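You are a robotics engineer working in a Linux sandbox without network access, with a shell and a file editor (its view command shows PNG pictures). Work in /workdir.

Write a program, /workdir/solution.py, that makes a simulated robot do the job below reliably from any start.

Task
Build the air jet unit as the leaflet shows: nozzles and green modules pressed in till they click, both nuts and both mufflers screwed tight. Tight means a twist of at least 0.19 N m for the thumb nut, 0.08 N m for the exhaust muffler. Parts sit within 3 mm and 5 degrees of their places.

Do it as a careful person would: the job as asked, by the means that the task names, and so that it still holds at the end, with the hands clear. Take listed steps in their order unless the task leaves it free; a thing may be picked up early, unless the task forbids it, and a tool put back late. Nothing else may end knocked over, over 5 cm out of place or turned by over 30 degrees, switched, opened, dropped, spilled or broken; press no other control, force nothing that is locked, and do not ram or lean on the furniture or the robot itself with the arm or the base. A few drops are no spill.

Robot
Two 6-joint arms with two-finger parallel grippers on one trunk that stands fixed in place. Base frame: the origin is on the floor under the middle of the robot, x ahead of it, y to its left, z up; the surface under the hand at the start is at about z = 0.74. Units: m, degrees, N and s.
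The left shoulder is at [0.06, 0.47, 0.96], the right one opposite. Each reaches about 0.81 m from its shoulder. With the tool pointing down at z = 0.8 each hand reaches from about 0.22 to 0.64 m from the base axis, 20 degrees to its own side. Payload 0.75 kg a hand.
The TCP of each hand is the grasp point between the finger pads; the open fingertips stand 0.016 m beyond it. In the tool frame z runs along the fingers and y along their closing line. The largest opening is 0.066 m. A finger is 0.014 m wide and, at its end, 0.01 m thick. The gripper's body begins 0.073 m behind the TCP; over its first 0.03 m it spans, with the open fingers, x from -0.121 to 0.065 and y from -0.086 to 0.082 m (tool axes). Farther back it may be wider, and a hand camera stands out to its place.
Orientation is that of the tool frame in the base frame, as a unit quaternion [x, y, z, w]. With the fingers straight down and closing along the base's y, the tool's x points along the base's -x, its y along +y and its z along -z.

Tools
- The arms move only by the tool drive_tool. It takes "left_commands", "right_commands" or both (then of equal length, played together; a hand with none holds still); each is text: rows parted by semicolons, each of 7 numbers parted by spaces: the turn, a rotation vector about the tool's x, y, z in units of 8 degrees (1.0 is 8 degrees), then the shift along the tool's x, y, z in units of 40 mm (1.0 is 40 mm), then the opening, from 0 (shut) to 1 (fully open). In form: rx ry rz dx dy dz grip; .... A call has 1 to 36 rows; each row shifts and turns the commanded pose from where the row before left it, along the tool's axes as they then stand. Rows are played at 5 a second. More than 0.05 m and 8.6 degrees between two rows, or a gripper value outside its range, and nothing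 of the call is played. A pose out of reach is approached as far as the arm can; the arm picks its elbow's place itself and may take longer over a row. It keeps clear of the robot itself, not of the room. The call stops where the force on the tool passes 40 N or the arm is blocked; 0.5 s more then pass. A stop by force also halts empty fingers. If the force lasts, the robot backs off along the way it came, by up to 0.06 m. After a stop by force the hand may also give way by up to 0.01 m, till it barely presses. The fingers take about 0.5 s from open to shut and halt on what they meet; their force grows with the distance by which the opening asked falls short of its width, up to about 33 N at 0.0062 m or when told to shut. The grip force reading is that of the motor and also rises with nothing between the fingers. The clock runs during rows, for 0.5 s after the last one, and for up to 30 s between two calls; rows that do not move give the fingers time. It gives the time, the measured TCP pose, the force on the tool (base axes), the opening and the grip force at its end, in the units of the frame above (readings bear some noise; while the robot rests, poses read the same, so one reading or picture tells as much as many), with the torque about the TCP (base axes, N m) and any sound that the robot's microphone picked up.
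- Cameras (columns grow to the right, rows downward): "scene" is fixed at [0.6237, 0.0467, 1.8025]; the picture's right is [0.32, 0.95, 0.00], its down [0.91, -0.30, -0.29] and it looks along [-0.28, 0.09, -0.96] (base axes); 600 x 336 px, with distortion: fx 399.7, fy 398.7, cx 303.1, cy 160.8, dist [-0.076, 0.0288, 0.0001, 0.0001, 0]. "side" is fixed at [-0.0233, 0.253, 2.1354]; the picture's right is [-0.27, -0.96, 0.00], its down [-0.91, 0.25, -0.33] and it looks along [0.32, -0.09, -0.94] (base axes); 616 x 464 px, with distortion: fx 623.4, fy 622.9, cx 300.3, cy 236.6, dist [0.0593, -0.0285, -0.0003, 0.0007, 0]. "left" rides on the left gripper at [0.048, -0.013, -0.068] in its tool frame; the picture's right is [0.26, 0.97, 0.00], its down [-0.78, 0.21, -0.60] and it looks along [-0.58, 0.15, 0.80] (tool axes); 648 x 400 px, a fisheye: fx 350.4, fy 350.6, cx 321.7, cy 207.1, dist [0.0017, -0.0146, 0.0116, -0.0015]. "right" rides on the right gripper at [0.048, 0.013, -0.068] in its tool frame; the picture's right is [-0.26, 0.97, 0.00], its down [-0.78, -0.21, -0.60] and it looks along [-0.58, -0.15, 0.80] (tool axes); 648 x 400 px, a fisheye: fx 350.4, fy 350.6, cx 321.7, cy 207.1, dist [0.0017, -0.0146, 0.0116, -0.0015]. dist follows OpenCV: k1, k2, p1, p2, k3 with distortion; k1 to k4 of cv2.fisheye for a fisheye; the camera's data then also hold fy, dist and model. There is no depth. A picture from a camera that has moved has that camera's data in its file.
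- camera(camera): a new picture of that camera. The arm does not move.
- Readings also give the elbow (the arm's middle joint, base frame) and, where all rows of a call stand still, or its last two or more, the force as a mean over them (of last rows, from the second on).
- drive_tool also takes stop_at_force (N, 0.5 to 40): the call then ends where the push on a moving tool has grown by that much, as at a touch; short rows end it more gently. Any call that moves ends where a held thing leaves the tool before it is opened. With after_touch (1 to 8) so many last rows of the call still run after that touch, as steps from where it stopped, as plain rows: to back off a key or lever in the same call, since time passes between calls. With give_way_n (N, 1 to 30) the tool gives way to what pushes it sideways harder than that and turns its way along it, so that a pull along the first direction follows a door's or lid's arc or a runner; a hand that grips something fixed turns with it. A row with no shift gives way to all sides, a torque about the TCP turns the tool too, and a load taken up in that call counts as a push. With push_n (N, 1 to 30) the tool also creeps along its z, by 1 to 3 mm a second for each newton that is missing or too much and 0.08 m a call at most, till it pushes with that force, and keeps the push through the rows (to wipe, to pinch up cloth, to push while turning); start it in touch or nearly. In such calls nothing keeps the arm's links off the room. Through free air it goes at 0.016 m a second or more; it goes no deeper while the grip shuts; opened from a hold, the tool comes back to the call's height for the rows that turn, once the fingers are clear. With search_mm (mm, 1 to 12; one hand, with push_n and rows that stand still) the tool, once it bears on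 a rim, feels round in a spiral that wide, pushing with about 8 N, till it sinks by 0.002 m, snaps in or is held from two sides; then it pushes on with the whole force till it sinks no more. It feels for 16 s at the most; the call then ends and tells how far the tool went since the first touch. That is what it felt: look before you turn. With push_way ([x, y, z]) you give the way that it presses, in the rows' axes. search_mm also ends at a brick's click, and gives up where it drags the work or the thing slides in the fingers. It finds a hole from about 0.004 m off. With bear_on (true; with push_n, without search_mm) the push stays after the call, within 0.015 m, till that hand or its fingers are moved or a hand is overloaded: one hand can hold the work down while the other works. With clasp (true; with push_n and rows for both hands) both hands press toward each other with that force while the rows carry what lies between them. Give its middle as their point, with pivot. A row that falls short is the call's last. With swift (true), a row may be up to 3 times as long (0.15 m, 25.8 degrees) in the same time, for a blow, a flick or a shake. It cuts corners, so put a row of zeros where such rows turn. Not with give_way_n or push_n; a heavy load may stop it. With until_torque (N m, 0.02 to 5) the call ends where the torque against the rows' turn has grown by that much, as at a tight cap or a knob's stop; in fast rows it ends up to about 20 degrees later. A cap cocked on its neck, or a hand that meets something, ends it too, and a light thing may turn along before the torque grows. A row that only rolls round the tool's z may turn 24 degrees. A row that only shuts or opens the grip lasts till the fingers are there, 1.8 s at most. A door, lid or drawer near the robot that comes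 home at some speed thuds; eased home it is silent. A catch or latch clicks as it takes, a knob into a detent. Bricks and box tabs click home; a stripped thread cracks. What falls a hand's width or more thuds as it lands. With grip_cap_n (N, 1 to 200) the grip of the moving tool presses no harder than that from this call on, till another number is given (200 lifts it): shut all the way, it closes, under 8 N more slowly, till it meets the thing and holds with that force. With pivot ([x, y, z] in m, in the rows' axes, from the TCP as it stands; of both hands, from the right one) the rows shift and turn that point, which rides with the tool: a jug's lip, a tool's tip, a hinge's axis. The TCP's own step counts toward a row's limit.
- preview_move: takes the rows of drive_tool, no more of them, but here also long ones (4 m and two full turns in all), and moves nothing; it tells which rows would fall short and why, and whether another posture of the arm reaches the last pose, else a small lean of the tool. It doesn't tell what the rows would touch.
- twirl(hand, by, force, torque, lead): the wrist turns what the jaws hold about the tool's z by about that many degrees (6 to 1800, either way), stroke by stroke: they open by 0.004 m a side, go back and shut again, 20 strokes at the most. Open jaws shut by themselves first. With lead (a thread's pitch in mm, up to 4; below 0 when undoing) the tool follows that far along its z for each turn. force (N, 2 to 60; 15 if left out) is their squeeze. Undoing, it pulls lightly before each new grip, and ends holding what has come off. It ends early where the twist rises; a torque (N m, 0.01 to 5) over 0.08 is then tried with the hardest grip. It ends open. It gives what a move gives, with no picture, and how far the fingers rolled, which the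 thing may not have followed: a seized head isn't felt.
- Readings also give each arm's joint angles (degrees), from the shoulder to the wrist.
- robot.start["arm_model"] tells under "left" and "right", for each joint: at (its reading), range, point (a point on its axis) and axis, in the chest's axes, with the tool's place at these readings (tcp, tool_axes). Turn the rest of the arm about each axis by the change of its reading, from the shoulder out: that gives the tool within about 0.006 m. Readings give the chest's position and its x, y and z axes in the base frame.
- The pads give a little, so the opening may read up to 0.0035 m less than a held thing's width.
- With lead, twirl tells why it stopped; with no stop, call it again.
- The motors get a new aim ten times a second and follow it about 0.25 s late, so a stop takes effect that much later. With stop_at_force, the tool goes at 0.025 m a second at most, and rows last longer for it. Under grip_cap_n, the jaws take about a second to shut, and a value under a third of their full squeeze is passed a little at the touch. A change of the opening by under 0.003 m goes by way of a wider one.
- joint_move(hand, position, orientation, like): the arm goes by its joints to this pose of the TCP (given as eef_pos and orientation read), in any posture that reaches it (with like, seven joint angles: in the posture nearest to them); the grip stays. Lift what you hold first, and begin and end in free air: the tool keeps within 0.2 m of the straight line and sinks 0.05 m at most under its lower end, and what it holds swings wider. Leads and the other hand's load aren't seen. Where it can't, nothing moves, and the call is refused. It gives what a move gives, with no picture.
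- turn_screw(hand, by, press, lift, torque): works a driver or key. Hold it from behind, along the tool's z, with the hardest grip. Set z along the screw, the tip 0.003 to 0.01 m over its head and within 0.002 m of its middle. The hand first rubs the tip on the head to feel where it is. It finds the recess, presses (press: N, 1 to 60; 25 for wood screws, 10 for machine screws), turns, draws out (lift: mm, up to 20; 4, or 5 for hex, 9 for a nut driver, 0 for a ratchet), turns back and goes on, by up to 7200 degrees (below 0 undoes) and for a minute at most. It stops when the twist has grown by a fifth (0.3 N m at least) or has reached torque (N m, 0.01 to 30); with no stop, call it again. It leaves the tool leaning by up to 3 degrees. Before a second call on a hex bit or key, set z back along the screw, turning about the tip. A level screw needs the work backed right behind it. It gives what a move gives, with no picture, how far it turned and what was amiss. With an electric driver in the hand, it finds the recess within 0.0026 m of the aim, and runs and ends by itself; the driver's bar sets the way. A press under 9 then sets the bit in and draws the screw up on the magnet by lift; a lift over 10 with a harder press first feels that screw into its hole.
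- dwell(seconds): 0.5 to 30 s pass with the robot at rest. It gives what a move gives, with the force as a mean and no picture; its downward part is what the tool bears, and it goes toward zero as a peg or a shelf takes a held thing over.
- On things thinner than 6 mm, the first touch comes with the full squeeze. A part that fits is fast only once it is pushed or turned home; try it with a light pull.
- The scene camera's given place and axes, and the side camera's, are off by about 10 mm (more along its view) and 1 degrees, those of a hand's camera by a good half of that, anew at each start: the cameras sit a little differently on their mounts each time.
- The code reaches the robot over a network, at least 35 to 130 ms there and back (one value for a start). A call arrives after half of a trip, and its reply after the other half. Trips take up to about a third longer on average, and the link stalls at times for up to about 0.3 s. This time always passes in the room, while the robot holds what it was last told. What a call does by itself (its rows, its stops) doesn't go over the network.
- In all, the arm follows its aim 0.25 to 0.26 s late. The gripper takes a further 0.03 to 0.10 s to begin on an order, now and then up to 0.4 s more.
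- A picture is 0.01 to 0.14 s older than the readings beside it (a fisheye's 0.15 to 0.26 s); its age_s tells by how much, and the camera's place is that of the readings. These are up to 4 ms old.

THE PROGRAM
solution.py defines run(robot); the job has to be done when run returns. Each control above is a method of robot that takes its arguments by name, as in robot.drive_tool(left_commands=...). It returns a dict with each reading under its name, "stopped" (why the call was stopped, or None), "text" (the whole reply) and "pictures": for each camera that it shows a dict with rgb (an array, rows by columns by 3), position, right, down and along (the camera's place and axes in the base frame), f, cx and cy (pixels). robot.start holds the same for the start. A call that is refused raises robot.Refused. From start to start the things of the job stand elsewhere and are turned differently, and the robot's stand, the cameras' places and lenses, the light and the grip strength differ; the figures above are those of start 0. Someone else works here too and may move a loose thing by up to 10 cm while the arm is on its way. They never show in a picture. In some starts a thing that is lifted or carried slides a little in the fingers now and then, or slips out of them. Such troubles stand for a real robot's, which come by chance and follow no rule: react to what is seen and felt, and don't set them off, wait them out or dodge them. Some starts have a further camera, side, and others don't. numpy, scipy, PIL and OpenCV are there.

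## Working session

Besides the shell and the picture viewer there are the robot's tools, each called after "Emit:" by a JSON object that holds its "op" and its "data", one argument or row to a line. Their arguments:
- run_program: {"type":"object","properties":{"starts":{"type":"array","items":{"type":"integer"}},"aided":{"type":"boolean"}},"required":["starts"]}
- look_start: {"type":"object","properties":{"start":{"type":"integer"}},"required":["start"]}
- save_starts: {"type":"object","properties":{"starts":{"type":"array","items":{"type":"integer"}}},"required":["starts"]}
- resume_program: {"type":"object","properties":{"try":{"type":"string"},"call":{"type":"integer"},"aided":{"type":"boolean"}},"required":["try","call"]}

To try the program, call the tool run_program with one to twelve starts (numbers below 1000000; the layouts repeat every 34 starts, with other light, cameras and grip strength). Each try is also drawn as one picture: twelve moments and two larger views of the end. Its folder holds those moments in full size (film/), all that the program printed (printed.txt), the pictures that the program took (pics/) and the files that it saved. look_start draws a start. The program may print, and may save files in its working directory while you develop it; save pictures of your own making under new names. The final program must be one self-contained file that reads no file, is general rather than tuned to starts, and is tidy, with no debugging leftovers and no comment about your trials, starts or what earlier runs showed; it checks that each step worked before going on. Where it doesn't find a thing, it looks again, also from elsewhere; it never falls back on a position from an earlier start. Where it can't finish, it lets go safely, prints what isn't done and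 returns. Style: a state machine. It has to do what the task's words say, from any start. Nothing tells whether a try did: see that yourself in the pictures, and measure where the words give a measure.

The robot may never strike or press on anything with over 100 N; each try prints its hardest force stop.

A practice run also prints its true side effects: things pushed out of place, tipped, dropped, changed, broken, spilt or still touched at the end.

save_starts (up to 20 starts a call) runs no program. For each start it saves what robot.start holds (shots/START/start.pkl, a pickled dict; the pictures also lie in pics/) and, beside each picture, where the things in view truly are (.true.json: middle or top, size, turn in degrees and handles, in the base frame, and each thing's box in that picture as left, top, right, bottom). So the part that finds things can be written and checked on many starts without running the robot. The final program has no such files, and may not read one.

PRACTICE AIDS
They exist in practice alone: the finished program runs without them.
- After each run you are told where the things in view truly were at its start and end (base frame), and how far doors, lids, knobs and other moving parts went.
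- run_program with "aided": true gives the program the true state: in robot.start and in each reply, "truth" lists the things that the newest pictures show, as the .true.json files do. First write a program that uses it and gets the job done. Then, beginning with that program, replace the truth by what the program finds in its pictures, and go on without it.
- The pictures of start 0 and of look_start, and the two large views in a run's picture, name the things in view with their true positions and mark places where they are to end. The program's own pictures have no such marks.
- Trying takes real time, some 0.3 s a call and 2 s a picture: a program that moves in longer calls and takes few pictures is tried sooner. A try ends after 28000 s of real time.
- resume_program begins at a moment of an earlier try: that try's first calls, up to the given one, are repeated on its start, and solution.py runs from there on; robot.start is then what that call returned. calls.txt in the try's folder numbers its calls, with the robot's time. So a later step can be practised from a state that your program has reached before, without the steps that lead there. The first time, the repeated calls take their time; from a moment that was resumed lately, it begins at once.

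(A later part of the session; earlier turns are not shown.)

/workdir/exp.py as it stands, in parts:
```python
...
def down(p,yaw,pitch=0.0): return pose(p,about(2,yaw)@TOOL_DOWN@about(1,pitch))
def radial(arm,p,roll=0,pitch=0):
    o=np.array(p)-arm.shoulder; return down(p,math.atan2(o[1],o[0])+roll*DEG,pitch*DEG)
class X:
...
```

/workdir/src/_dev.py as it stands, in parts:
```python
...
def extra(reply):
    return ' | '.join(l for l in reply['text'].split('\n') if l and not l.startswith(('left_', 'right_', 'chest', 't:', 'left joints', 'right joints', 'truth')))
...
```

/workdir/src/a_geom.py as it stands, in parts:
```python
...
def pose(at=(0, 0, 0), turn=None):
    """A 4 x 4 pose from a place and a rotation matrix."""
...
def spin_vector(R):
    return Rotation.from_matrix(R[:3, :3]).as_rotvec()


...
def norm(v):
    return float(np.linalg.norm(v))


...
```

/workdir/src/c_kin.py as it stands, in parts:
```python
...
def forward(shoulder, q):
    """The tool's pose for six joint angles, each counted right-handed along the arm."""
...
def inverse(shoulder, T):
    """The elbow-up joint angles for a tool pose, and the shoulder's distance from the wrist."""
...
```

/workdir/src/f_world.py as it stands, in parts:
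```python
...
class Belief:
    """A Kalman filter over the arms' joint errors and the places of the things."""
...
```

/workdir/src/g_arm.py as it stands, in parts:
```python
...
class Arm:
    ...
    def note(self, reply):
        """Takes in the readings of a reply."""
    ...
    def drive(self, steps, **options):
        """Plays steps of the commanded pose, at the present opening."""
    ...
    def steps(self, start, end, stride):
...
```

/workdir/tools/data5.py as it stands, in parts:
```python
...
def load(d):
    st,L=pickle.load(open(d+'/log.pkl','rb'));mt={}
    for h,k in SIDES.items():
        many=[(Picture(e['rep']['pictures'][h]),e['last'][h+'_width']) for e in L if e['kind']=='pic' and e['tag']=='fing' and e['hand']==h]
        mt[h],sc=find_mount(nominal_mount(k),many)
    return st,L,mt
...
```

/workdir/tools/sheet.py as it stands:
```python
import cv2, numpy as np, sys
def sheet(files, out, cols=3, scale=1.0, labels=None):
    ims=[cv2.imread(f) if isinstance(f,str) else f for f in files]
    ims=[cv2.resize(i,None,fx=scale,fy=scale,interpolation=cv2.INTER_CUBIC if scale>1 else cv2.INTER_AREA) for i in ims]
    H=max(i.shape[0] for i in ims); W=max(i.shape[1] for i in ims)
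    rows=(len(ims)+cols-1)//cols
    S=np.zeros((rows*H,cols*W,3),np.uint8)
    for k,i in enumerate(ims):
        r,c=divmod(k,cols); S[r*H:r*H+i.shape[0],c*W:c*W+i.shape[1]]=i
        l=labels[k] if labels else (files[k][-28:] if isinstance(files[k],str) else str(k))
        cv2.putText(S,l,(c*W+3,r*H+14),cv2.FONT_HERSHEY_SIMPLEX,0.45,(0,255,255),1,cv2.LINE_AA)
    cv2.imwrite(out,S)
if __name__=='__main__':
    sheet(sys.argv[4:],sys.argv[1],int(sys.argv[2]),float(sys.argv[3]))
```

```bash
cd /workdir && cut -c1-230 runs/007_start2/printed.txt | head -90; cd runs/007_start2; python3 ../../tools/sheet.py ../../v/a.png 4 0.7 $(ls o*.jpg | tail -n +5 | head -20)
```

```text
mount left 0.9 [-2.6  -0.32 -4.84  0.29  0.57  0.16]
   obs left manifold 0.92 237 [-12.21  -1.9    0.06] [-2.52  3.73  3.71]
   obs left manifold 0.89 245 [ 1.11 -1.4   0.24] [ 0.16 -0.02 -0.13]
   obs left manifold 0.97 229 [-0.03  1.2   0.37] [-0.12  0.04 -0.08]
   obs left manifold 0.98 216 [-0.83 -0.24 -0.33] [-0.1   0.18 -0.05]
   obs left manifold 0.99 332 [ 0.62 -0.42  0.27] [-0.2  -0.22 -0.11]
offsets [-2.18 -0.31  0.62  4.19 -2.35  0.87]
   obs left manifold 0.94 238 [0.22 0.07 0.1 ] [-0.13  0.26  0.01]
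   obs left manifold 0.88 245 [-0.39 -0.85 -0.1 ] [ 0.14  0.05 -0.01]
   obs left manifold 0.97 232 [0.18 0.89 0.42] [ 0.02 -0.09 -0.09]
   obs left manifold 0.99 218 [-0.87 -0.24 -0.2 ] [-0.01  0.06 -0.08]
   obs left manifold 0.99 334 [ 0.52 -0.51  0.16] [-0.19 -0.24 -0.05]
offsets [-2.21 -0.22  0.5   4.31 -2.38  1.04]
   obs left tray 0.91 312 [-2.11 -0.86  1.98] [-0.08 -0.01 -1.2 ]
settled True [ 0.94 -0.32  0.61]
   obs left tray 0.86 256 [ 0.2  -0.87  0.97] [-0.08 -0.08 -0.1 ]
settled False [ 0.2  -0.47 -0.06]
shut t 43.8 tool [366.28  33.78 773.16] F [-2.6  1.6  0.1] w 13.0 ff 29.2 stop None 
lifted t 46.4 tool [368.22  43.65 828.25] F [-0.2 -0.4 -2.1] w 13.0 ff 28.2 stop None 
   load nozzle 0.93 43 [-0.28  0.2  -0.82] [-0.67 -1.03 -0.01] [0.64 0.21 0.81 0.47 0.67 1.  ]
   obs left manifold 0.98 242 [-0.09 -0.63 -0.25] [ 0.02 -0.12  0.03]
   load nozzle 0.88 43 [ 0.26 -0.02 -0.3 ] [-0.29 -0.14 -0.  ] [0.63 0.21 0.81 0.56 0.65 1.  ]
settled True [-0.26 -0.36  0.38 -0.01  0.03  0.28]
   obs left manifold 0.98 243 [ 0.06 -0.3  -0.04] [ 0.03 -0.08  0.02]
   load nozzle 0.89 42 [ 0.18 -0.04 -0.18] [-0.    0.03  0.  ] [0.62 0.21 0.81 0.51 0.64 1.  ]
  part in seat [ 1.000e-02 -4.100e-01  1.296e+01  4.000e-02  3.000e-02 -1.700e-01]
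settled True [-0.11 -0.39  0.04  0.05  0.02  0.17]
   obs left manifold 0.96 245 [ 0.04 -0.04  0.08] [ 0.02 -0.06 -0.  ]
   load nozzle 0.89 41 [ 0.1  -0.04 -0.14] [-0.04 -0.15  0.  ] [0.62 0.21 0.81 0.53 0.63 1.  ]
  part in seat [-1.700e-01 -3.000e-01  1.332e+01 -9.000e-02  1.000e-02 -1.700e-01]
every row is in reach
push {'push_n': 6} t 62.1 tool [453.73 210.87 803.24] F [-2.3  1.5  0.3] w 12.3 ff 28.6 stop None 
  part in seat [-4.06  1.27 12.53  0.26  0.95 -0.16]
   obs left manifold 0.98 239 [-0.08 -0.02 -0.88] [0.03 0.01 0.02]
   load nozzle 0.89 39 [ 0.14 -0.02 -0.18] [-0.22 -0.1  -0.01] [0.62 0.22 0.82 0.61 0.63 1.  ]
  part in seat [-3.97  1.15 13.5   0.17  0.81 -0.16]
push {'push_n': 20, 'search_mm': 3} t 79.7 tool [454.52 210.09 801.91] F [-1.5  0.8  7.5] w 12.3 ff 29.0 stop None the left tool went since the first touch: [-0.0004, 0.0, -0.0001]
  part in seat [-5.57  2.09 11.4   0.68  1.96 -1.06]
   obs left manifold 0.97 224 [0.   0.27 0.78] [ 0.02 -0.06 -0.09]
   load nozzle 0.93 40 [ 0.14  0.03 -0.13] [-0.24  0.22 -0.02] [0.61 0.22 0.82 0.53 0.79 1.  ]
  part in seat [-5.22  2.34 11.15  0.83  1.73 -0.94]
push {'push_n': 30} t 82.1 tool [458.85 207.1  790.78] F [-3.4  3.1 20.8] w 13.2 ff 29.1 stop None 
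  part in seat [-10.9    4.17   0.41   1.26   2.59  -0.76]
   obs left manifold 0.99 202 [ 0.08 -0.38 -0.06] [ 0.03 -0.07  0.1 ]
   load nozzle 0.8 41 [-0.4  -0.02 -0.04] [-0.24 -1.32 -0.  ] [0.65 0.22 0.85 0.48 0.63 1.  ]
  part in seat [-10.29   2.7    0.53  -0.13   2.39  -0.74]
open t 83.5 tool [460.52 207.11 790.64] F [-0.1 -0.1 16.3] w 21.8 ff 0.0 stop None 
up t 85.3 tool [451.95 211.44 810.06] F [ 2.  -0.4 -2.2] w 21.9 ff 0.0 stop None 
   obs left manifold 0.82 265 [-0.16 -0.11 -0.15] [-0.02 -0.03 -0.  ]
   obs left tray 0.8 212 [-0.55  3.28  1.52] [-0.11 -0.02  0.9 ]
settled False [-0.75  1.84 -3.  ]
   obs left tray 0.76 225 [ 1.63 -1.05  1.3 ] [-0.38 -0.17  0.6 ]
settled True [ 0.25  0.07 -0.21]
shut t 101.6 tool [310.42  33.23 778.43] F [-1.1  1.4  0.6] w 18.8 ff 29.2 stop None 
lifted t 103.8 tool [299.8   49.55 807.87] F [-0.6 -0.4 -4. ] w 18.8 ff 29.3 stop None 
   load module 0.93 71 [-0.3   0.08 -0.04] [ 0.14 -0.17 -0.33] [0.29 0.13 0.35 0.53 0.57 0.57]
   obs left manifold 1.0 383 [-0.68  0.41 -1.05] [ 0.07  0.04 -0.04]
   load module 1.0 76 [ 0.32  0.07 -0.4 ] [ 0.08 -0.18 -0.1 ] [0.27 0.13 0.31 0.5  0.55 0.53]
settled False [ 2.73 -0.26  0.54 -0.12 -0.31  0.34]
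   obs left manifold 0.99 362 [-0.65  0.44 -0.65] [ 0.06  0.04 -0.01]
   load module 0.99 81 [ 0.01 -0.02 -0.04] [0.1  0.02 0.06] [0.27 0.12 0.31 0.47 0.56 0.51]
  part in seat [ 2.7   0.49 11.2   0.05 -0.13 -0.38]
settled True [ 0.1   0.18 -0.46 -0.    0.   -0.01]
   obs left manifold 0.99 360 [-0.21 -0.02  0.04] [ 0.05 -0.02 -0.01]
   load module 1.0 82 [ 0.04 -0.01 -0.05] [ 0.09 -0.02  0.04] [0.26 0.12 0.31 0.47 0.55 0.51]
  part in seat [ 0.36  0.16 11.71 -0.    0.04  0.02]
every row is in reach
push {'push_n': 6} t 121.5 tool [485.4  322.3  800.59] F [-0.9  0.9  7.1] w 18.8 ff 28.1 stop None 
  part in seat [-0.32  0.53  6.69 -0.09  0.31  0.02]
   obs left manifold 0.99 359 [ 0.02  0.11 -0.17] [ 0.03 -0.04 -0.  ]
   load module 1.0 81 [-0.02  0.02  0.03] [-0.03 -0.04  0.05] [0.27 0.12 0.31 0.47 0.56 0.52]
  part in seat [-0.09  0.35  6.83 -0.04  0.25 -0.06]
left STOP stopped in row 3 (left hand): it sank and bears again, or is held from two sides; the commanded pose is now the measured one the left tool went since the first touch: [-0.0002, -0.0001, -0.0059] | heard: snap | stopped i
push {'push_n': 20, 'search_mm': 3} t 124.8 tool [485.11 322.05 794.21] F [ 0.9 -1.4  3.1] w 18.8 ff 29.0 stop stopped in row 3 (left hand): it sank and bears again, or is held from two sides; the commanded pose is now the measure
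  part in seat [-0.25  0.98  0.28  0.13  0.54 -0.1 ]
   obs left manifold 0.99 351 [-0.26  0.09 -0.12] [ 0.05  0.   -0.01]
   load module 0.99 80 [-0.06  0.02  0.06] [-0.17  0.02  0.07] [0.27 0.12 0.31 0.47 0.56 0.52]
  part in seat [ 0.02  0.45  0.73  0.03  0.38 -0.14]
push {'push_n': 30} t 127.1 tool [485.89 322.08 794.04] F [-15.7   5.9  32.7] w 18.8 ff 28.7 stop None 
  part in seat [-1.22  0.62  0.05  0.12  0.86 -0.19]
   obs left manifold 0.99 351 [ 0.48  0.06 -0.31] [ 0.   -0.02 -0.04]
   load module 0.99 80 [ 0.    0.02 -0.12] [-0.35 -0.11  0.06] [0.27 0.12 0.31 0.49 0.56 0.53]
  part in seat [-0.41  0.44  0.48 -0.02  0.52 -0.19]
open t 128.7 tool [485.51 321.77 786.5 ] F [-7.7  2.4 19.7] w 29.7 ff 4.7 stop None 
up t 130.3 tool [482.81 321.38 804.12] F [-0.1  0.  -2.2] w 28.0 ff 0.1 stop None 
   obs left manifold 0.94 448 [-0.99 -0.15 -0.24] [-0.02 -0.24 -0.03]
```

View /workdir/v/a.png

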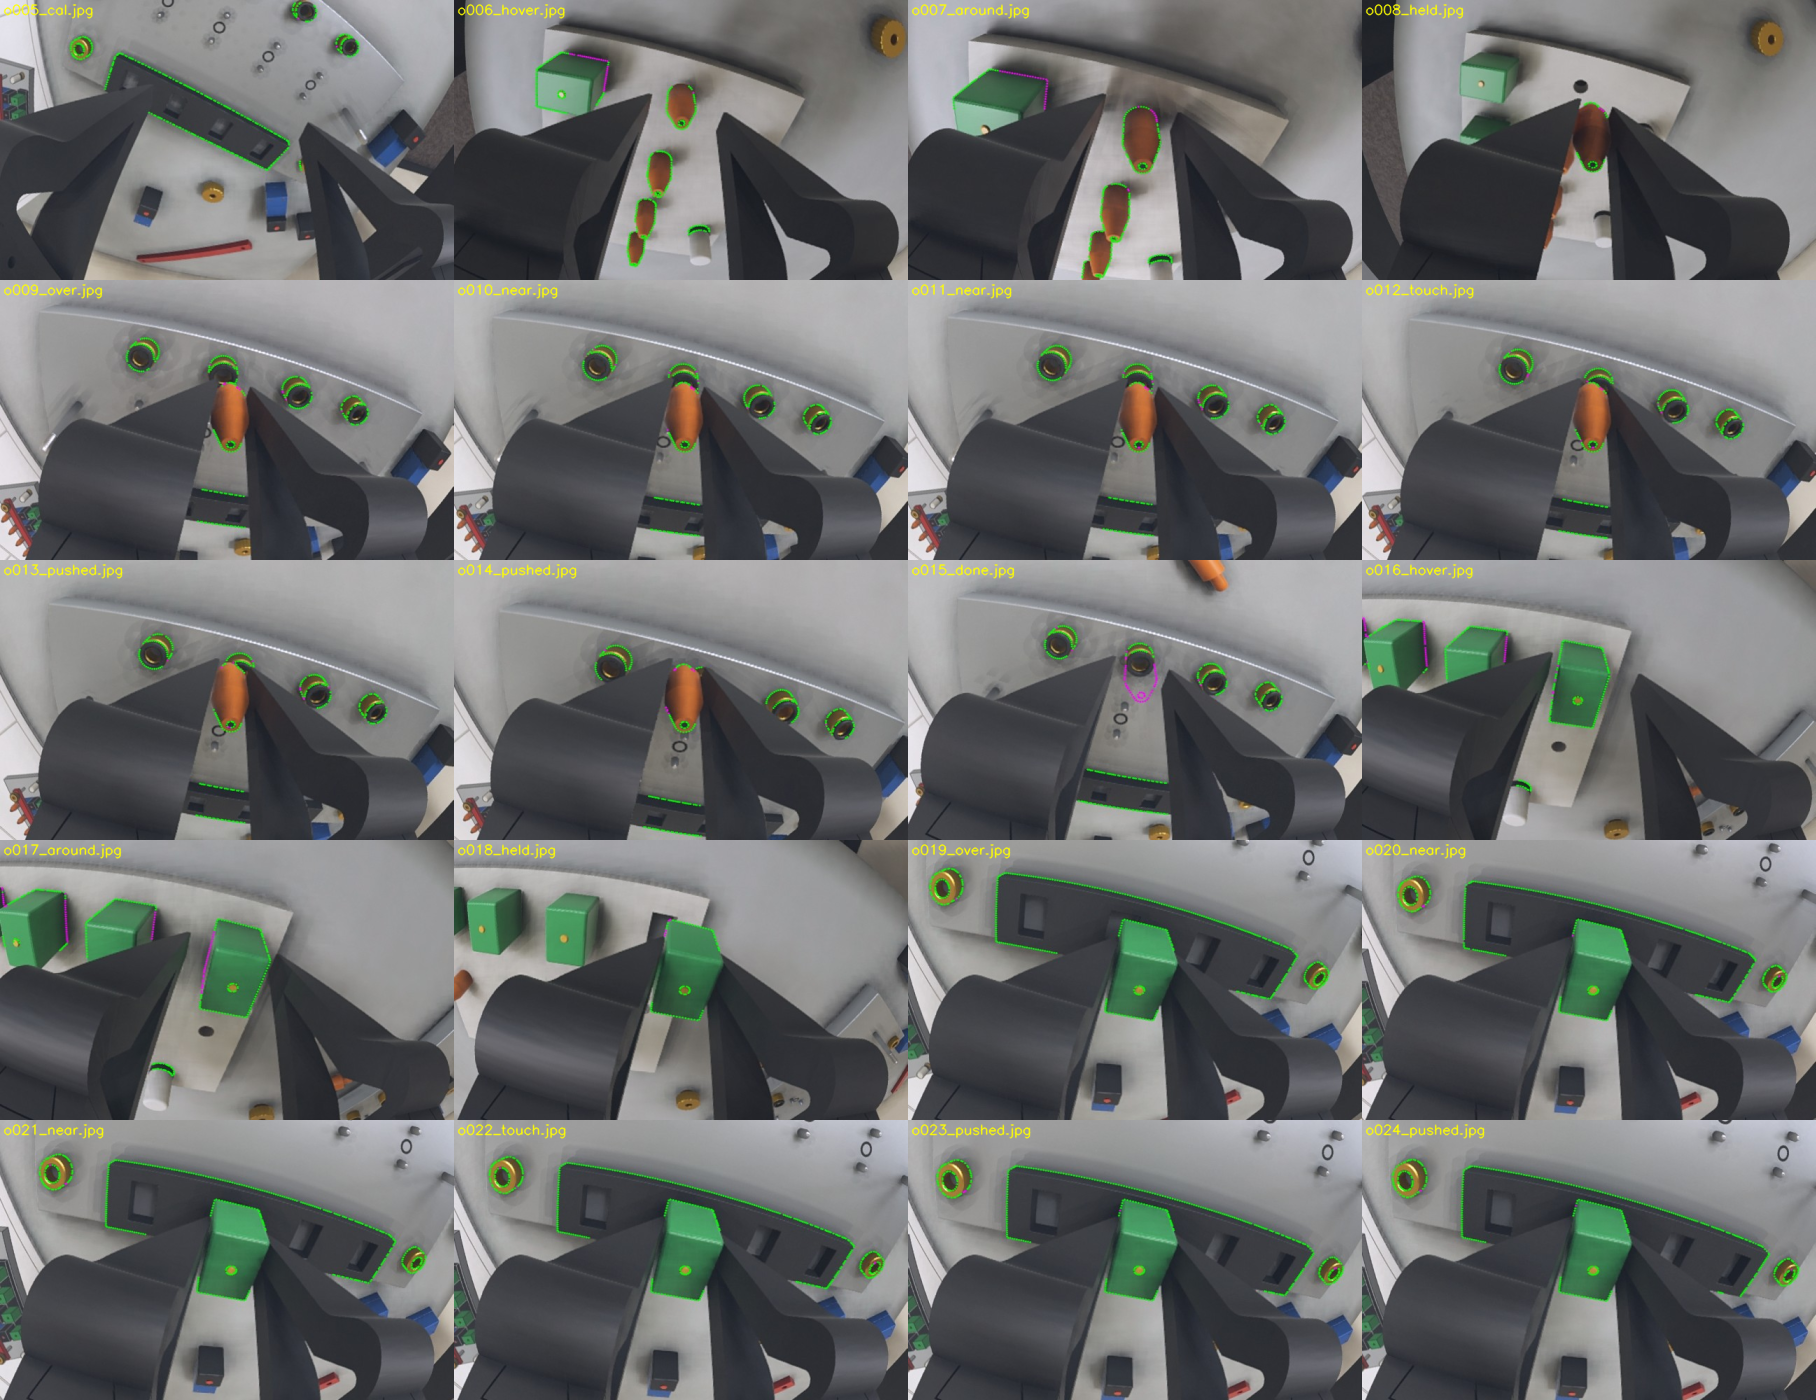

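```bash
cd /workdir && cat > tools/plot.py <<'E'
import cv2,numpy as np
COL=[(200,60,0),(0,0,220),(0,150,0),(0,140,220),(160,0,160),(90,90,90)]
def panel(series,title='',W=440,H=300,line=False,lim=None):
    im=np.full((H,W,3),255,np.uint8);X=np.concatenate([np.asarray(s[0],float) for s in series]);Y=np.concatenate([np.asarray(s[1],float) for s in series])
    x0,x1,y0,y1=lim or (X.min(),X.max()+1e-9,Y.min(),Y.max()+1e-9)
    px=lambda x,y:(int(45+(x-x0)/(x1-x0)*(W-55)),int(H-22-(y-y0)/(y1-y0)*(H-42)))
    for a,b,ax in((x0,x1,0),(y0,y1,1)):
        st=10**np.floor(np.log10((b-a)/3));st*=[1,2,5,10][int(np.searchsorted([7,14,30],(b-a)/st))]
        for v in np.arange(np.ceil(a/st)*st,b,st):
            p,q=(px(v,y0),px(v,y1)) if ax==0 else (px(x0,v),px(x1,v))
            cv2.line(im,p,q,(150,150,150) if abs(v)<1e-9 else (228,228,228),1);cv2.putText(im,'%g'%round(v,5),(p[0]-10,H-7) if ax==0 else (2,p[1]+4),0,.36,(0,0,0),1,cv2.LINE_AA)
    for k,(xs,ys) in enumerate(series):
        P=[px(x,y) for x,y in zip(xs,ys)]
        for p in P: cv2.circle(im,p,2,COL[k%6],-1)
        if line: cv2.polylines(im,[np.array(P)],False,COL[k%6],1,cv2.LINE_AA)
    cv2.putText(im,title,(50,13),0,.45,(0,0,0),1,cv2.LINE_AA);return im
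def grid(ps,cols,out='/workdir/v/a.png'):
    ps=ps+[ps[0]*0]*(-len(ps)%cols);cv2.imwrite(out,np.vstack([np.hstack(ps[k:k+cols]) for k in range(0,len(ps),cols)]))
E
cat > /tmp/t.py <<'E'
import sys; sys.path.insert(0,'/workdir');sys.path.insert(0,'/workdir/tools')
from exp import *
from plot import *
import glob
def jac(sh,q):
    T=forward(sh,q);return np.array([np.r_[(forward(sh,q+d)[:3,3]-T[:3,3]),spin_vector(forward(sh,q+d)@inv(T))]*1e5 for d in np.eye(6)*1e-5]).T
D=[]
for k,f in enumerate(sorted(glob.glob('runs/005_*/log.pkl'))+['runs/006_start5/log.pkl']):
    st,Lg=pickle.load(open(f,'rb'));sh=np.array([.06,.47,.96]);pq=None
    for e in Lg:
        if e['kind']=='go' and e['hand']=='left':
            r=e['rep'];T=pose(r['left_eef_pos'],Rotation.from_quat(r['left_orientation']).as_matrix())
            q=inverse(sh,T)[0];qc=inverse(sh,e['cmd'])[0];tau=jac(sh,q).T@np.r_[r['left_contact_force'],r['left_wrist_torque']]
            if pq is not None: D.append((k,q,qc,tau,q-pq,norm((T[:3,3]-sh)[:2])))
            pq=q
K=np.array([d[0] for d in D]);Q,QC,TAU,DQ,R=(np.array([d[i] for d in D]) for i in range(1,6))
lag=(QC-Q)/DEG
ps=[panel([(lag[K==k,j],TAU[K==k,j]) for k in range(5)],f'q{j} tau vs lag') for j in range(6)]
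ps+=[panel([(R[m],lag[m,j]) for m in (DQ[:,j]>.3*DEG,DQ[:,j]<-.3*DEG)],f'q{j} lag vs r (up blue, down red)') for j in range(6)]
grid(ps,3)
E
python3 /tmp/t.py
```

```text
(no output)
```

View /workdir/v/a.png

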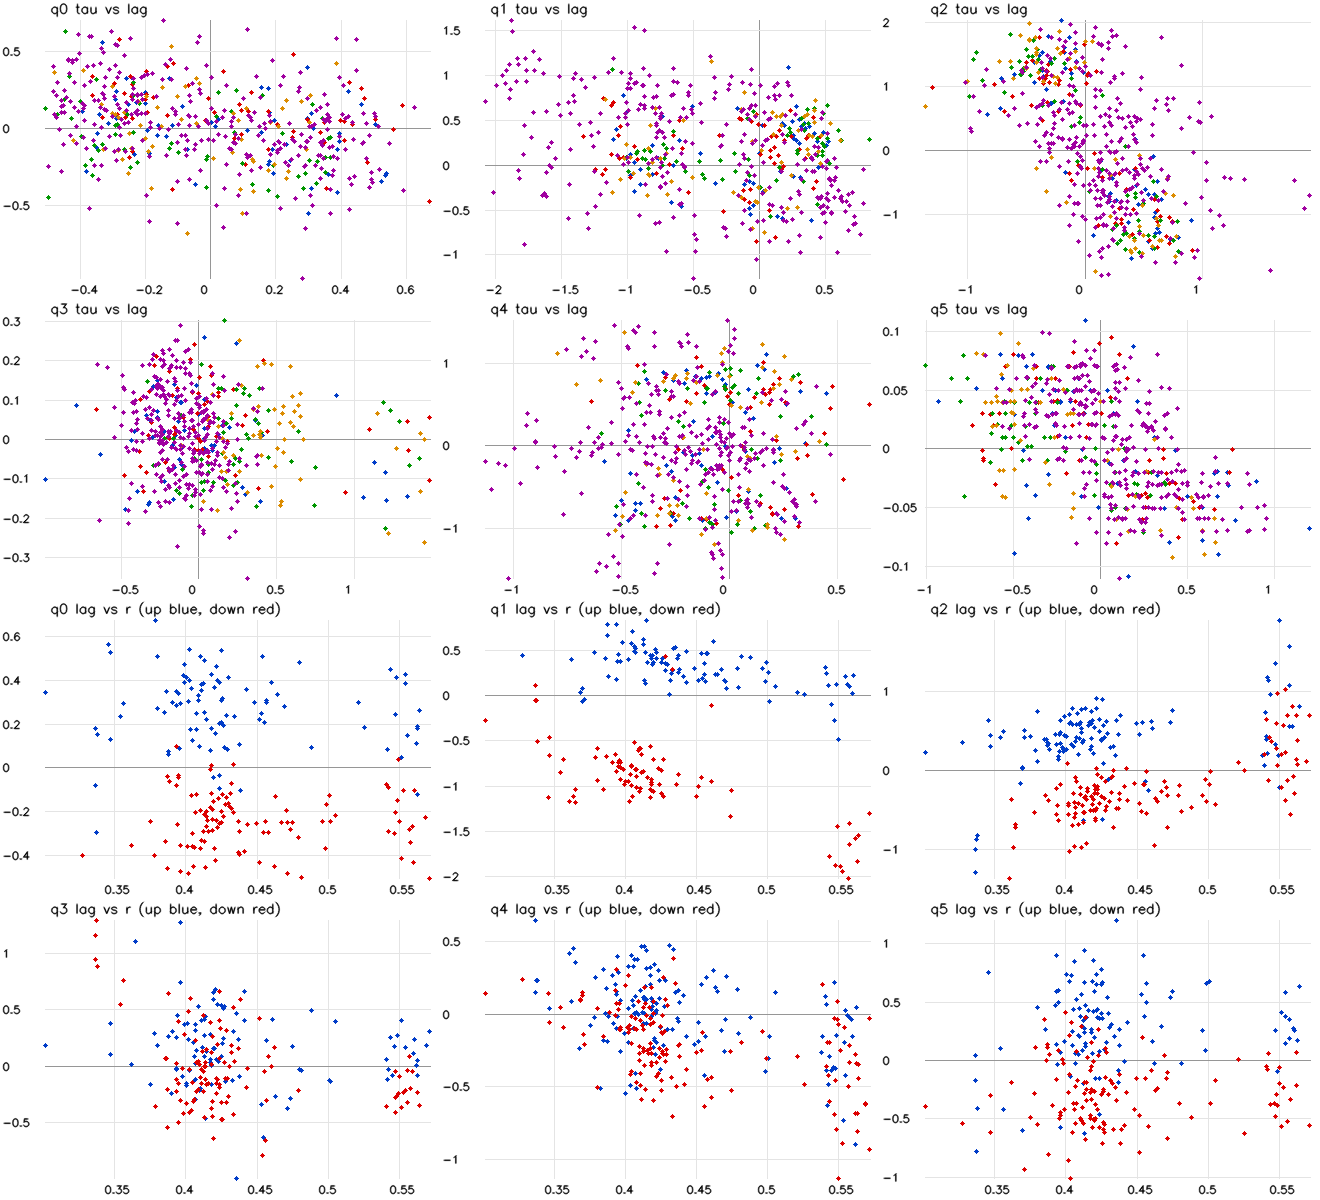

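```bash
cd /workdir && cat > /tmp/t.py <<'E'
import sys; sys.path.insert(0,'/workdir');sys.path.insert(0,'/workdir/tools')
from exp import *
np.set_printoptions(linewidth=200,suppress=True,precision=2,floatmode='fixed',sign=' ')
D=pickle.load(open('runs/007_start2/data.pkl','rb'));pa=None
for n,short,b,a,aim,miss in D[:32]:
    print('want',short/DEG,'dcmd',(aim-pa)/DEG if pa is not None else 0,'got',(a-b)/DEG,'lag',(aim-a)/DEG,'miss',miss[:3]*1000);pa=aim
E
python3 /tmp/t.py; grep -n "" runs/007_start2/calls.txt | sed -n 14,40p | cut -c1-200
```

```text
want [-0.08  0.04  0.08 -0.21 -0.88  0.07] dcmd 0 got [-0.01  0.35  0.03  0.09 -0.25 -0.03] lag [-0.40 -0.28  0.67 -0.72 -1.44  0.50] miss [ 0.23 -2.81 -0.79]
want [-0.07 -0.30  0.05 -0.30 -0.63  0.10] dcmd [-0.07 -0.95  0.05 -0.30 -0.63  0.10] got [ 0.08 -0.07  0.17 -0.69 -1.34  0.76] lag [-0.55 -1.17  0.55 -0.33 -0.73 -0.16] miss [ 0.33 -3.27  2.54]
want [-0.15 -0.22 -0.12  0.38  0.71 -0.66] dcmd [-0.15 -0.22 -0.72  0.63  1.06 -1.06] got [-0.26  0.07 -0.19  0.66  0.64 -1.23] lag [-0.44 -1.46  0.03 -0.36 -0.31  0.01] miss [-0.80  0.71  2.61]
want [ 0.11 -0.28  0.08 -0.28  0.06  0.57] dcmd [ 0.41 -0.28  0.68 -0.53  0.06  0.97] got [-0.00 -0.08  0.11 -0.42  0.28  0.74] lag [-0.03 -1.66  0.61 -0.47 -0.53  0.24] miss [ 0.27 -0.08  2.26]
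want [ 0.12 -0.20  0.00  0.15 -0.22 -0.17] dcmd [ 0.12 -0.20  0.00  0.40 -0.57 -0.57] got [ 0.03 -0.02  0.00  0.47 -0.50 -0.24] lag [ 0.06 -1.84  0.60 -0.54 -0.60 -0.09] miss [ 2.14 -0.40  1.93]
want [ 0.09 -0.17  0.00 -0.33  0.28  0.07] dcmd [ 0.09 -0.17  0.00 -0.58  0.63  0.47] got [ 0.06 -0.13  0.03 -0.43  0.39 -0.01] lag [ 0.08 -1.89  0.58 -0.69 -0.36  0.40] miss [-0.32  0.10  1.72]
want [ 0.00 -0.06 -0.09  0.24 -0.16  0.12] dcmd [-0.00 -0.06 -0.69  0.49 -0.51  0.12] got [ 0.09  0.04 -0.51  0.27 -0.18  0.08] lag [ 0.01 -1.99  0.51 -0.33 -0.77  0.44] miss [ 1.48 -0.52  0.94]
want [-0.07 -0.09  0.42  0.00  0.00  0.05] dcmd [-0.37 -0.09  1.02  0.00 -0.00  0.05] got [-0.02 -0.32  0.99  0.21 -0.52  0.09] lag [-0.34 -1.76  0.55 -0.54 -0.26  0.40] miss [-1.93  1.45 -1.17]
want [-0.05  0.24 -0.56 -0.24  0.54 -0.04] dcmd [-0.05  0.89 -1.16 -0.49  0.89 -0.44] got [ 0.04  0.02 -0.68 -0.32  1.19  0.12] lag [-0.43 -0.89  0.07 -0.71 -0.55 -0.16] miss [-0.60 -1.17  0.37]
want [-0.09  0.22  0.13  0.08 -0.65 -0.16] dcmd [-0.09  0.22  0.73  0.33 -1.00 -0.16] got [-0.03 -0.01 -0.01 -0.02 -0.69 -0.16] lag [-0.49 -0.66  0.81 -0.37 -0.86 -0.17] miss [-0.03 -0.94 -2.69]
want [-0.06  0.23  0.14  0.10  0.05  0.00] dcmd [-0.06  0.23  0.14  0.10  0.40 -0.00] got [-0.09 -0.00  0.40  0.16  0.09 -0.15] lag [-0.45 -0.42  0.55 -0.42 -0.55 -0.01] miss [-1.20  1.30 -2.84]
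want [ 0.00  0.24 -0.25 -0.06 -0.04  0.15] dcmd [-0.00  0.24 -0.85 -0.31 -0.39  0.55] got [-0.06  0.09 -0.34  0.08 -0.21 -0.10] lag [-0.39 -0.27  0.04 -0.82 -0.73  0.63] miss [ 0.61 -0.61 -1.07]
want [ 0.10  0.16  0.09 -0.14  0.17  0.25] dcmd [ 0.40  0.16  0.69 -0.14  0.52  0.25] got [ 0.01  0.05  0.26 -0.33  0.14  0.65] lag [-0.00 -0.16  0.47 -0.63 -0.35  0.23] miss [-0.52  1.61 -1.89]
want [ 0.09  0.12 -0.16  0.19  0.00 -0.40] dcmd [ 0.09  0.12 -0.76  0.44 -0.00 -0.80] got [ 0.17  0.02  0.02 -0.01 -0.04 -0.24] lag [-0.08 -0.06 -0.31 -0.19 -0.31 -0.33] miss [ 1.43  0.41 -0.32]
want [ 0.00 -0.11  0.22 -0.22 -0.76  0.44] dcmd [  22.25  -15.48   23.52   -1.06   -9.18 -139.74] got [ 0.01 -0.05  0.71 -0.30 -1.16  0.82] lag [ 0.21 -0.60  0.28 -0.34 -0.52  0.38] miss [ 1.16 -1.66 -0.02]
want [ 0.00 -0.06 -0.49  0.08  0.40 -0.37] dcmd [-0.00 -0.06 -1.09  0.33  0.75 -0.77] got [ 0.01 -0.01 -0.28  0.20  0.34 -0.13] lag [ 0.21 -0.65 -0.53 -0.21 -0.11 -0.26] miss [ 1.74 -1.01  2.57]
want [ 0.00 -0.05 -0.21 -0.12  0.06 -0.24] dcmd [-0.00 -0.05 -0.21 -0.37  0.06 -0.24] got [ 0.01  0.01 -0.55 -0.21  0.34 -0.48] lag [ 0.20 -0.72 -0.20 -0.38 -0.40 -0.02] miss [ 0.87 -1.25  1.36]
want [ 0.00 -0.07  0.34  0.09 -0.28  0.24] dcmd [-0.00 -0.07  0.94  0.34 -0.63  0.64] got [ 0.02 -0.02  0.24  0.08 -0.62  0.10] lag [ 0.18 -0.76  0.49 -0.12 -0.41  0.52] miss [-0.81  0.59 -0.91]
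want [-0.05 -0.04  0.09  0.00  0.34  0.14] dcmd [-0.35 -0.04  0.09  0.00  0.69  0.14] got [ 0.02 -0.03  0.18  0.13  0.44  0.09] lag [-0.18 -0.77  0.40 -0.25 -0.16  0.57] miss [-1.74  0.70 -0.07]
want [-0.06  0.00 -0.09 -0.12 -0.09  0.05] dcmd [-0.06  0.00 -0.69 -0.37 -0.44  0.05] got [-0.02  0.02 -0.07 -0.10 -0.16  0.37] lag [-0.23 -0.79 -0.21 -0.53 -0.44  0.26] miss [ 0.37 -1.29  0.48]
want [ 0.00 -0.57 -0.64  0.74 -0.87 -0.52] dcmd [-26.74   8.16 -11.56   2.48   3.33  43.44] got [ 0.26 -0.08  0.16  0.57 -2.13 -0.53] lag [ 0.01 -1.77 -1.45  1.08  0.49 -0.86] miss [ 6.47 -6.58  7.65]
want [-0.25 -0.46 -0.82  0.18  1.24  0.00] dcmd [-0.55 -0.46 -0.82  0.18  1.59 -0.00] got [-0.32 -0.01 -0.91  0.57  1.69 -0.59] lag [-0.21 -2.22 -1.36  0.68  0.40 -0.27] miss [-0.25 -2.87  7.62]
want [ 0.07 -0.43  0.07 -0.38 -0.46  0.65] dcmd [ 0.37 -0.43  0.67 -0.63 -0.81  1.05] got [-0.01  0.07 -0.30 -0.43 -0.19  0.79] lag [ 0.17 -2.72 -0.39  0.48 -0.23 -0.00] miss [ 0.80 -2.43  3.41]
want [ 0.07 -0.49  0.36  0.05 -0.28 -0.13] dcmd [ 0.07 -0.49  0.36  0.30 -0.28 -0.53] got [ 0.07 -0.04  0.11 -0.03 -0.33 -0.02] lag [ 0.17 -3.17 -0.13  0.81 -0.18 -0.52] miss [ 0.83  0.19  2.68]
want [ 0.00 -0.45  0.25  0.08  0.04 -0.11] dcmd [-0.00 -0.45  0.25  0.08  0.39 -0.11] got [ 0.06 -0.61  0.35 -0.08 -0.08  0.10] lag [ 0.11 -3.00 -0.23  0.97  0.30 -0.72] miss [ 0.08  0.39  2.81]
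want [-0.06  0.17 -0.10  0.17  0.12 -0.20] dcmd [-0.36  0.82 -0.70  0.17  0.12 -0.20] got [-0.02  0.01 -0.04  0.07  0.13 -0.06] lag [-0.23 -2.19 -0.88  1.07  0.29 -0.86] miss [-0.22  0.27 -1.07]
want [-0.04  0.17 -0.06  0.10  0.00 -0.13] dcmd [-0.04  0.17 -0.06  0.10  0.00 -0.13] got [-0.05 -0.08  0.03  0.43  0.22 -0.39] lag [-0.23 -1.94 -0.98  0.74  0.08 -0.60] miss [-0.13  0.06 -1.20]
want [ 0.00  0.26 -0.10 -0.33 -0.23  0.27] dcmd [-0.00  0.26 -0.10 -0.58 -0.58  0.67] got [ 0.04  0.00 -0.27 -0.51 -0.26  0.19] lag [-0.26 -1.69 -0.81  0.67 -0.24 -0.12] miss [-0.49 -1.00 -1.79]
want [ 0.00  0.31 -0.04  0.24  0.05 -0.39] dcmd [-0.00  0.31 -0.04  0.49  0.40 -0.79] got [ 0.00  0.09 -0.13  0.45  0.02 -0.67] lag [-0.25 -1.43 -0.71  0.83  0.26 -0.38] miss [ 0.42  1.26 -2.55]
want [ 0.00  0.23  0.10 -0.20  0.00  0.29] dcmd [-0.00  0.23  0.70 -0.45 -0.00  0.69] got [-0.04 -0.02  0.73 -0.28 -0.16  0.37] lag [-0.21 -1.18 -0.74  0.66  0.43 -0.05] miss [-1.06  1.09 -2.43]
want [ 0.05  0.26 -0.62  0.09  0.21 -0.07] dcmd [ 0.35  0.26 -1.22  0.34  0.21 -0.47] got [ 0.03  0.47 -1.05  0.05  0.84  0.07] lag [ 0.11 -1.39 -0.91  0.94 -0.20 -0.59] miss [ 1.78 -1.69  0.47]
want [-0.15 -0.27 -0.11 -0.23 -0.73  0.32] dcmd [ 40.94 -10.47  16.12  -1.67  -4.97 -29.40] got [-0.06  0.17  0.06 -0.31 -1.32  0.33] lag [-0.29 -1.14 -0.68 -0.36 -0.29  0.63] miss [ 3.79 -3.31  2.54]
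14:14 30.4 s drive_tool
15:15 31.2 s drive_tool
16:16 32.0 s drive_tool
17:17 32.9 s drive_tool
18:18 33.7 s drive_tool
19:19 34.5 s drive_tool
20:20 35.2 s drive_tool
21:21 36.0 s drive_tool
22:22 36.1 s camera
23:23 37.2 s drive_tool
24:24 38.0 s drive_tool
25:25 38.8 s drive_tool
26:26 39.6 s drive_tool
27:27 40.4 s drive_tool
28:28 41.1 s drive_tool
29:29 42.0 s drive_tool
30:30 42.8 s drive_tool
31:31 43.8 s drive_tool
32:32 45.0 s drive_tool
33:33 46.4 s drive_tool
34:34 46.5 s camera
35:35 52.6 s drive_tool
36:36 52.7 s camera
37:37 53.7 s drive_tool
38:38 54.4 s drive_tool
39:39 55.2 s drive_tool
40:40 56.0 s drive_tool
```

```bash
cd /workdir && cat > /tmp/t.py <<'E'
import sys; sys.path.insert(0,'/workdir');sys.path.insert(0,'/workdir/tools')
from exp import *
np.set_printoptions(linewidth=200,suppress=True,precision=2,floatmode='fixed',sign=' ')
st,Lg=pickle.load(open('runs/006_start5/log.pkl','rb'));sh=np.array([.06,.47,.96])
for tag in ('stairnear','stairfar'):
  E=[e for e in Lg if e['tag']==tag]
  for e in E[40:]:
    r=e['rep'];T=pose(r['left_eef_pos'],Rotation.from_quat(r['left_orientation']).as_matrix())
    q=inverse(sh,T)[0];qc=inverse(sh,e['cmd'])[0]
    print('lag',(qc-q)/DEG,'cart',(e['cmd']-T)[:3,3]*1000,spin_vector(e['cmd']@inv(T))/DEG,r['left_joint angles'])
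E
python3 /tmp/t.py
```

```text
lag [-0.30 -0.90 -0.11 -0.14 -0.30  0.14] cart [ 0.96 -4.32  6.91] [-0.97 -0.90 -0.36] [42.2, 21.4, 0.0, 105.2, 0.3, 53.3, 22.6]
lag [-0.17 -0.98 -0.01 -0.43 -0.18  0.28] cart [ 0.37 -3.56  7.08] [-1.04 -0.63 -0.19] [42.4, 21.3, 0.0, 105.1, 0.3, 52.9, 22.6]
lag [-0.28 -1.07 -0.04 -0.21 -0.33  0.09] cart [ 0.88 -4.30  7.85] [-1.10 -0.95 -0.24] [42.4, 21.3, 0.0, 105.1, 0.5, 52.9, 22.7]
lag [-0.39 -0.99 -0.15 -0.14 -0.38 -0.12] cart [ 0.98 -5.24  7.83] [-1.12 -1.04 -0.18] [42.4, 21.2, 0.0, 104.9, 0.6, 53.1, 22.7]
lag [-0.28 -1.01 -0.07 -0.36 -0.39  0.29] cart [ 0.77 -4.78  7.61] [-1.21 -0.89 -0.35] [42.6, 21.0, 0.0, 104.9, 0.6, 52.8, 23.1]
lag [-0.39 -0.87 -0.27 -0.26 -0.25  0.17] cart [ 0.76 -5.51  7.51] [-1.09 -0.88 -0.41] [42.6, 20.9, 0.0, 104.9, 0.8, 52.8, 23.1]
lag [-0.46 -0.95 -0.10 -0.04 -0.61  0.03] cart [ 1.04 -5.65  7.41] [-1.15 -1.20 -0.45] [42.6, 20.8, 0.0, 104.7, 1.0, 52.8, 23.1]
lag [-0.31 -1.00 -0.22 -0.47 -0.35  0.37] cart [ 0.91 -5.68  8.31] [-1.34 -0.90 -0.40] [42.8, 20.8, 0.0, 104.7, 0.9, 52.5, 23.4]
lag [-0.29 -1.00 -0.22 -0.37 -0.27  0.15] cart [ 0.98 -5.21  8.33] [-1.23 -0.89 -0.23] [43.0, 20.7, 0.0, 104.6, 1.0, 52.4, 23.3]
lag [-0.26 -0.87 -0.33 -0.31  0.04  0.09] cart [ 0.74 -4.44  7.85] [-0.97 -0.67 -0.18] [43.1, 20.4, 0.0, 104.6, 1.1, 52.0, 23.3]
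lag [-0.31 -0.92 -0.22 -0.29 -0.26 -0.03] cart [ 0.80 -4.97  7.78] [-1.13 -0.85 -0.11] [43.2, 20.3, 0.0, 104.5, 1.3, 52.0, 23.3]
lag [-0.33 -0.88 -0.42 -0.23 -0.17 -0.15] cart [ 1.44 -5.60  8.41] [-1.15 -0.93 -0.05] [43.3, 20.3, 0.0, 104.4, 1.3, 52.0, 23.4]
lag [-0.33 -0.93 -0.38 -0.26 -0.14 -0.18] cart [ 1.18 -5.42  8.66] [-1.16 -0.89  0.00] [43.3, 20.2, 0.0, 104.3, 1.5, 52.0, 23.4]
lag [-0.36 -1.01 -0.05 -0.18 -0.31 -0.09] cart [ 0.12 -4.44  7.81] [-1.05 -0.88 -0.16] [43.4, 20.1, 0.0, 103.9, 1.6, 51.9, 23.6]
lag [-0.13 -0.79 -0.09 -0.40 -0.03  0.27] cart [ 0.12 -2.94  6.31] [-0.86 -0.45 -0.18] [43.6, 20.0, 0.0, 103.9, 1.5, 51.7, 23.9]
lag [-0.12 -0.78 -0.07 -0.40 -0.07  0.28] cart [ 0.12 -2.84  6.11] [-0.86 -0.45 -0.18] [43.6, 20.0, 0.0, 103.9, 1.5, 51.7, 23.9]
lag [-0.11 -0.78 -0.04 -0.40 -0.09  0.29] cart [ 0.12 -2.74  6.01] [-0.86 -0.45 -0.18] [43.6, 19.9, 0.0, 103.9, 1.4, 51.7, 23.9]
lag [-0.10 -0.78 -0.02 -0.40 -0.12  0.30] cart [ 0.12 -2.64  5.91] [-0.86 -0.45 -0.18] [43.7, 19.9, 0.0, 103.9, 1.4, 51.7, 23.9]
lag [-0.08 -0.75 -0.04 -0.49 -0.02  0.37] cart [-0.08 -2.54  5.81] [-0.84 -0.34 -0.18] [43.7, 19.9, 0.0, 103.9, 1.4, 51.7, 23.9]
lag [-0.07 -0.75 -0.02 -0.49 -0.05  0.39] cart [-0.08 -2.44  5.71] [-0.84 -0.34 -0.18] [43.7, 19.9, 0.0, 103.9, 1.4, 51.6, 23.9]
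lag [-0.06 -0.75  0.00 -0.49 -0.07  0.40] cart [-0.08 -2.34  5.61] [-0.84 -0.34 -0.18] [43.7, 19.9, 0.0, 103.9, 1.4, 51.6, 23.9]
lag [-0.14 -0.76  0.04 -0.27 -0.13  0.08] cart [-0.08 -2.34  5.51] [-0.75 -0.47 -0.06] [43.7, 19.9, 0.0, 103.9, 1.4, 51.6, 23.9]
lag [-0.48 -1.70  0.44  0.03 -0.63 -0.19] cart [ 0.09 -5.82 14.37] [-1.14 -1.51 -0.28] [37.7, 50.1, 0.0, 54.3, 0.5, 76.1, -22.1]
lag [-0.48 -1.77  0.58  0.00 -0.64 -0.12] cart [-0.43 -5.67 14.39] [-1.13 -1.44 -0.36] [37.8, 50.0, 0.0, 54.0, 0.7, 76.1, -22.0]
lag [-0.40 -1.92  0.82 -0.10 -1.04 -0.14] cart [ 0.24 -5.63 14.61] [-1.39 -1.61 -0.23] [38.0, 50.0, 0.0, 53.7, 0.7, 76.3, -21.8]
lag [-0.30 -1.57  0.46 -0.24 -0.28  0.07] cart [-0.80 -4.18 13.13] [-1.04 -0.95 -0.32] [38.2, 49.7, 0.0, 53.8, 0.6, 75.7, -21.5]
lag [-0.26 -1.72  0.69 -0.30 -0.90  0.11] cart [ 0.35 -4.83 13.37] [-1.42 -1.32 -0.29] [38.3, 49.7, 0.0, 53.5, 0.6, 76.0, -21.4]
lag [-0.34 -1.82  0.66 -0.22 -0.68 -0.01] cart [-0.31 -4.98 14.61] [-1.32 -1.31 -0.27] [38.4, 49.7, 0.0, 53.5, 0.8, 75.7, -21.3]
lag [-0.33 -1.72  0.39 -0.14 -0.45 -0.05] cart [ 0.03 -4.83 14.95] [-1.21 -1.29 -0.24] [38.5, 49.6, 0.0, 53.5, 0.9, 75.5, -21.3]
lag [-0.43 -1.73  0.49 -0.06 -0.46 -0.19] cart [-0.74 -5.07 14.60] [-1.11 -1.28 -0.22] [38.5, 49.4, 0.0, 53.5, 1.1, 75.2, -21.3]
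lag [-0.37 -1.77  0.47 -0.15 -0.81 -0.13] cart [ 0.48 -5.71 15.16] [-1.44 -1.54 -0.19] [38.6, 49.4, 0.0, 53.4, 1.1, 75.5, -21.2]
lag [-0.44 -1.83  0.59 -0.06 -0.90 -0.15] cart [ 0.10 -5.95 15.23] [-1.39 -1.63 -0.26] [38.7, 49.3, 0.0, 53.1, 1.3, 75.6, -21.1]
lag [-0.23 -1.63  0.60 -0.29 -0.61 -0.25] cart [-0.20 -3.99 13.20] [-1.27 -1.08  0.10] [39.0, 49.0, 0.0, 53.1, 1.3, 75.1, -21.1]
lag [-0.28 -1.61  0.36 -0.30 -0.56 -0.07] cart [ 0.10 -4.93 14.27] [-1.37 -1.22 -0.13] [39.0, 48.9, 0.0, 53.1, 1.3, 75.0, -20.8]
lag [-0.38 -1.52  0.29 -0.25 -0.39 -0.11] cart [-0.81 -5.26 13.76] [-1.21 -1.10 -0.21] [39.0, 48.7, 0.0, 53.1, 1.4, 74.7, -20.7]
lag [-0.45 -1.30  0.13 -0.23 -0.03 -0.12] cart [-2.03 -5.19 12.35] [-0.94 -0.78 -0.29] [39.0, 48.3, 0.0, 53.3, 1.6, 74.2, -20.7]
lag [-0.44 -1.29  0.14 -0.23 -0.04 -0.10] cart [-1.93 -5.09 12.25] [-0.94 -0.78 -0.29] [39.1, 48.3, 0.0, 53.3, 1.6, 74.2, -20.7]
lag [-0.44 -1.28  0.15 -0.23 -0.07 -0.10] cart [-1.93 -5.09 12.05] [-0.94 -0.78 -0.29] [39.1, 48.3, 0.0, 53.4, 1.6, 74.2, -20.7]
lag [-0.42 -1.27  0.15 -0.23 -0.08 -0.09] cart [-1.83 -4.99 11.95] [-0.94 -0.78 -0.29] [39.1, 48.3, 0.0, 53.4, 1.6, 74.2, -20.6]
lag [-0.42 -1.25  0.12 -0.23 -0.08 -0.08] cart [-1.73 -4.99 11.85] [-0.94 -0.78 -0.29] [39.1, 48.2, 0.0, 53.4, 1.6, 74.2, -20.6]
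lag [-0.38 -1.21  0.09 -0.23 -0.08 -0.04] cart [-1.43 -4.79 11.65] [-0.94 -0.78 -0.29] [39.1, 48.2, 0.0, 53.4, 1.6, 74.2, -20.6]
lag [-0.37 -1.22  0.13 -0.24 -0.11 -0.03] cart [-1.43 -4.69 11.55] [-0.94 -0.78 -0.29] [39.1, 48.2, 0.0, 53.4, 1.6, 74.2, -20.6]
lag [-0.37 -1.21  0.15 -0.24 -0.14 -0.03] cart [-1.43 -4.69 11.35] [-0.94 -0.78 -0.29] [39.1, 48.2, 0.0, 53.4, 1.6, 74.2, -20.6]
lag [-0.39 -1.07 -0.09 -0.13  0.10 -0.08] cart [-1.33 -4.59 11.25] [-0.78 -0.74 -0.29] [39.1, 48.2, 0.0, 53.4, 1.6, 74.2, -20.6]
```

```bash
cd /workdir && cat > solution.py <<'E'
import sys; sys.path.insert(0,'/workdir')
from exp import *
def run(robot):
    b=Belief();out=[];rng=np.random.default_rng(int(robot.start['left_eef_pos'][0]*1e4))
    A={n:Arm(robot,b,n) for n in SIDES}
    for n,a in A.items():
        T=radial(a,[.36,.4*a.side,.95]);r=robot.joint_move(hand=n,position=list(T[:3,3]),orientation=list(Rotation.from_matrix(T[:3,:3]).as_quat()));a.note(r);a.aim=T
        print(extra(r),a.read[:3,3]-T[:3,3])
    for n,a in A.items():
        for k in range(22):
            pitch=0 if k%3 else rng.uniform(0,35)
            rad=rng.uniform(.25,.575)+.2*math.sin(pitch*DEG);az=-a.side*rng.uniform(50,65)*DEG
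            T=radial(a,a.shoulder*[1,1,0]+[rad*math.cos(az),rad*math.sin(az),rng.uniform(.87,.9)],rng.uniform(-140,140) if not pitch else 0,pitch)
            q0,span=inverse(a.shoulder,T)
            if span>.594: continue
            a.drive(a.steps(a.aim,T,.04));s=np.sign(rng.normal(size=6));before=a.joints
            for j in range(4):
                q=q0+s*2.2*DEG*(-1)**j
                if j==2: s=np.sign(rng.normal(size=6));q=q0+s*4.5*DEG
                if j==3: q=q0
                before=a.joints
                if not a.drive(a.steps(a.aim,forward(a.shoulder,q),.015)): break
                out.append((n,q,before,a.joints))
        a.drive(a.steps(a.aim,radial(a,[.36,.4*a.side,.95]),.04))
    pickle.dump(out,open('data.pkl','wb'))
E
python3 -c "
from exp import *
print(down([0,0,0],0,20*DEG)[:3,2])"
```

```text
[-0.34202014  0.         -0.93969262]
```

```bash
cd /workdir && sed -i 's/if not pitch else 0,pitch)/if not pitch else 0,-pitch)/' solution.py && grep -n "pitch)" solution.py
```

```text
13:            T=radial(a,a.shoulder*[1,1,0]+[rad*math.cos(az),rad*math.sin(az),rng.uniform(.87,.9)],rng.uniform(-140,140) if not pitch else 0,-pitch)
```

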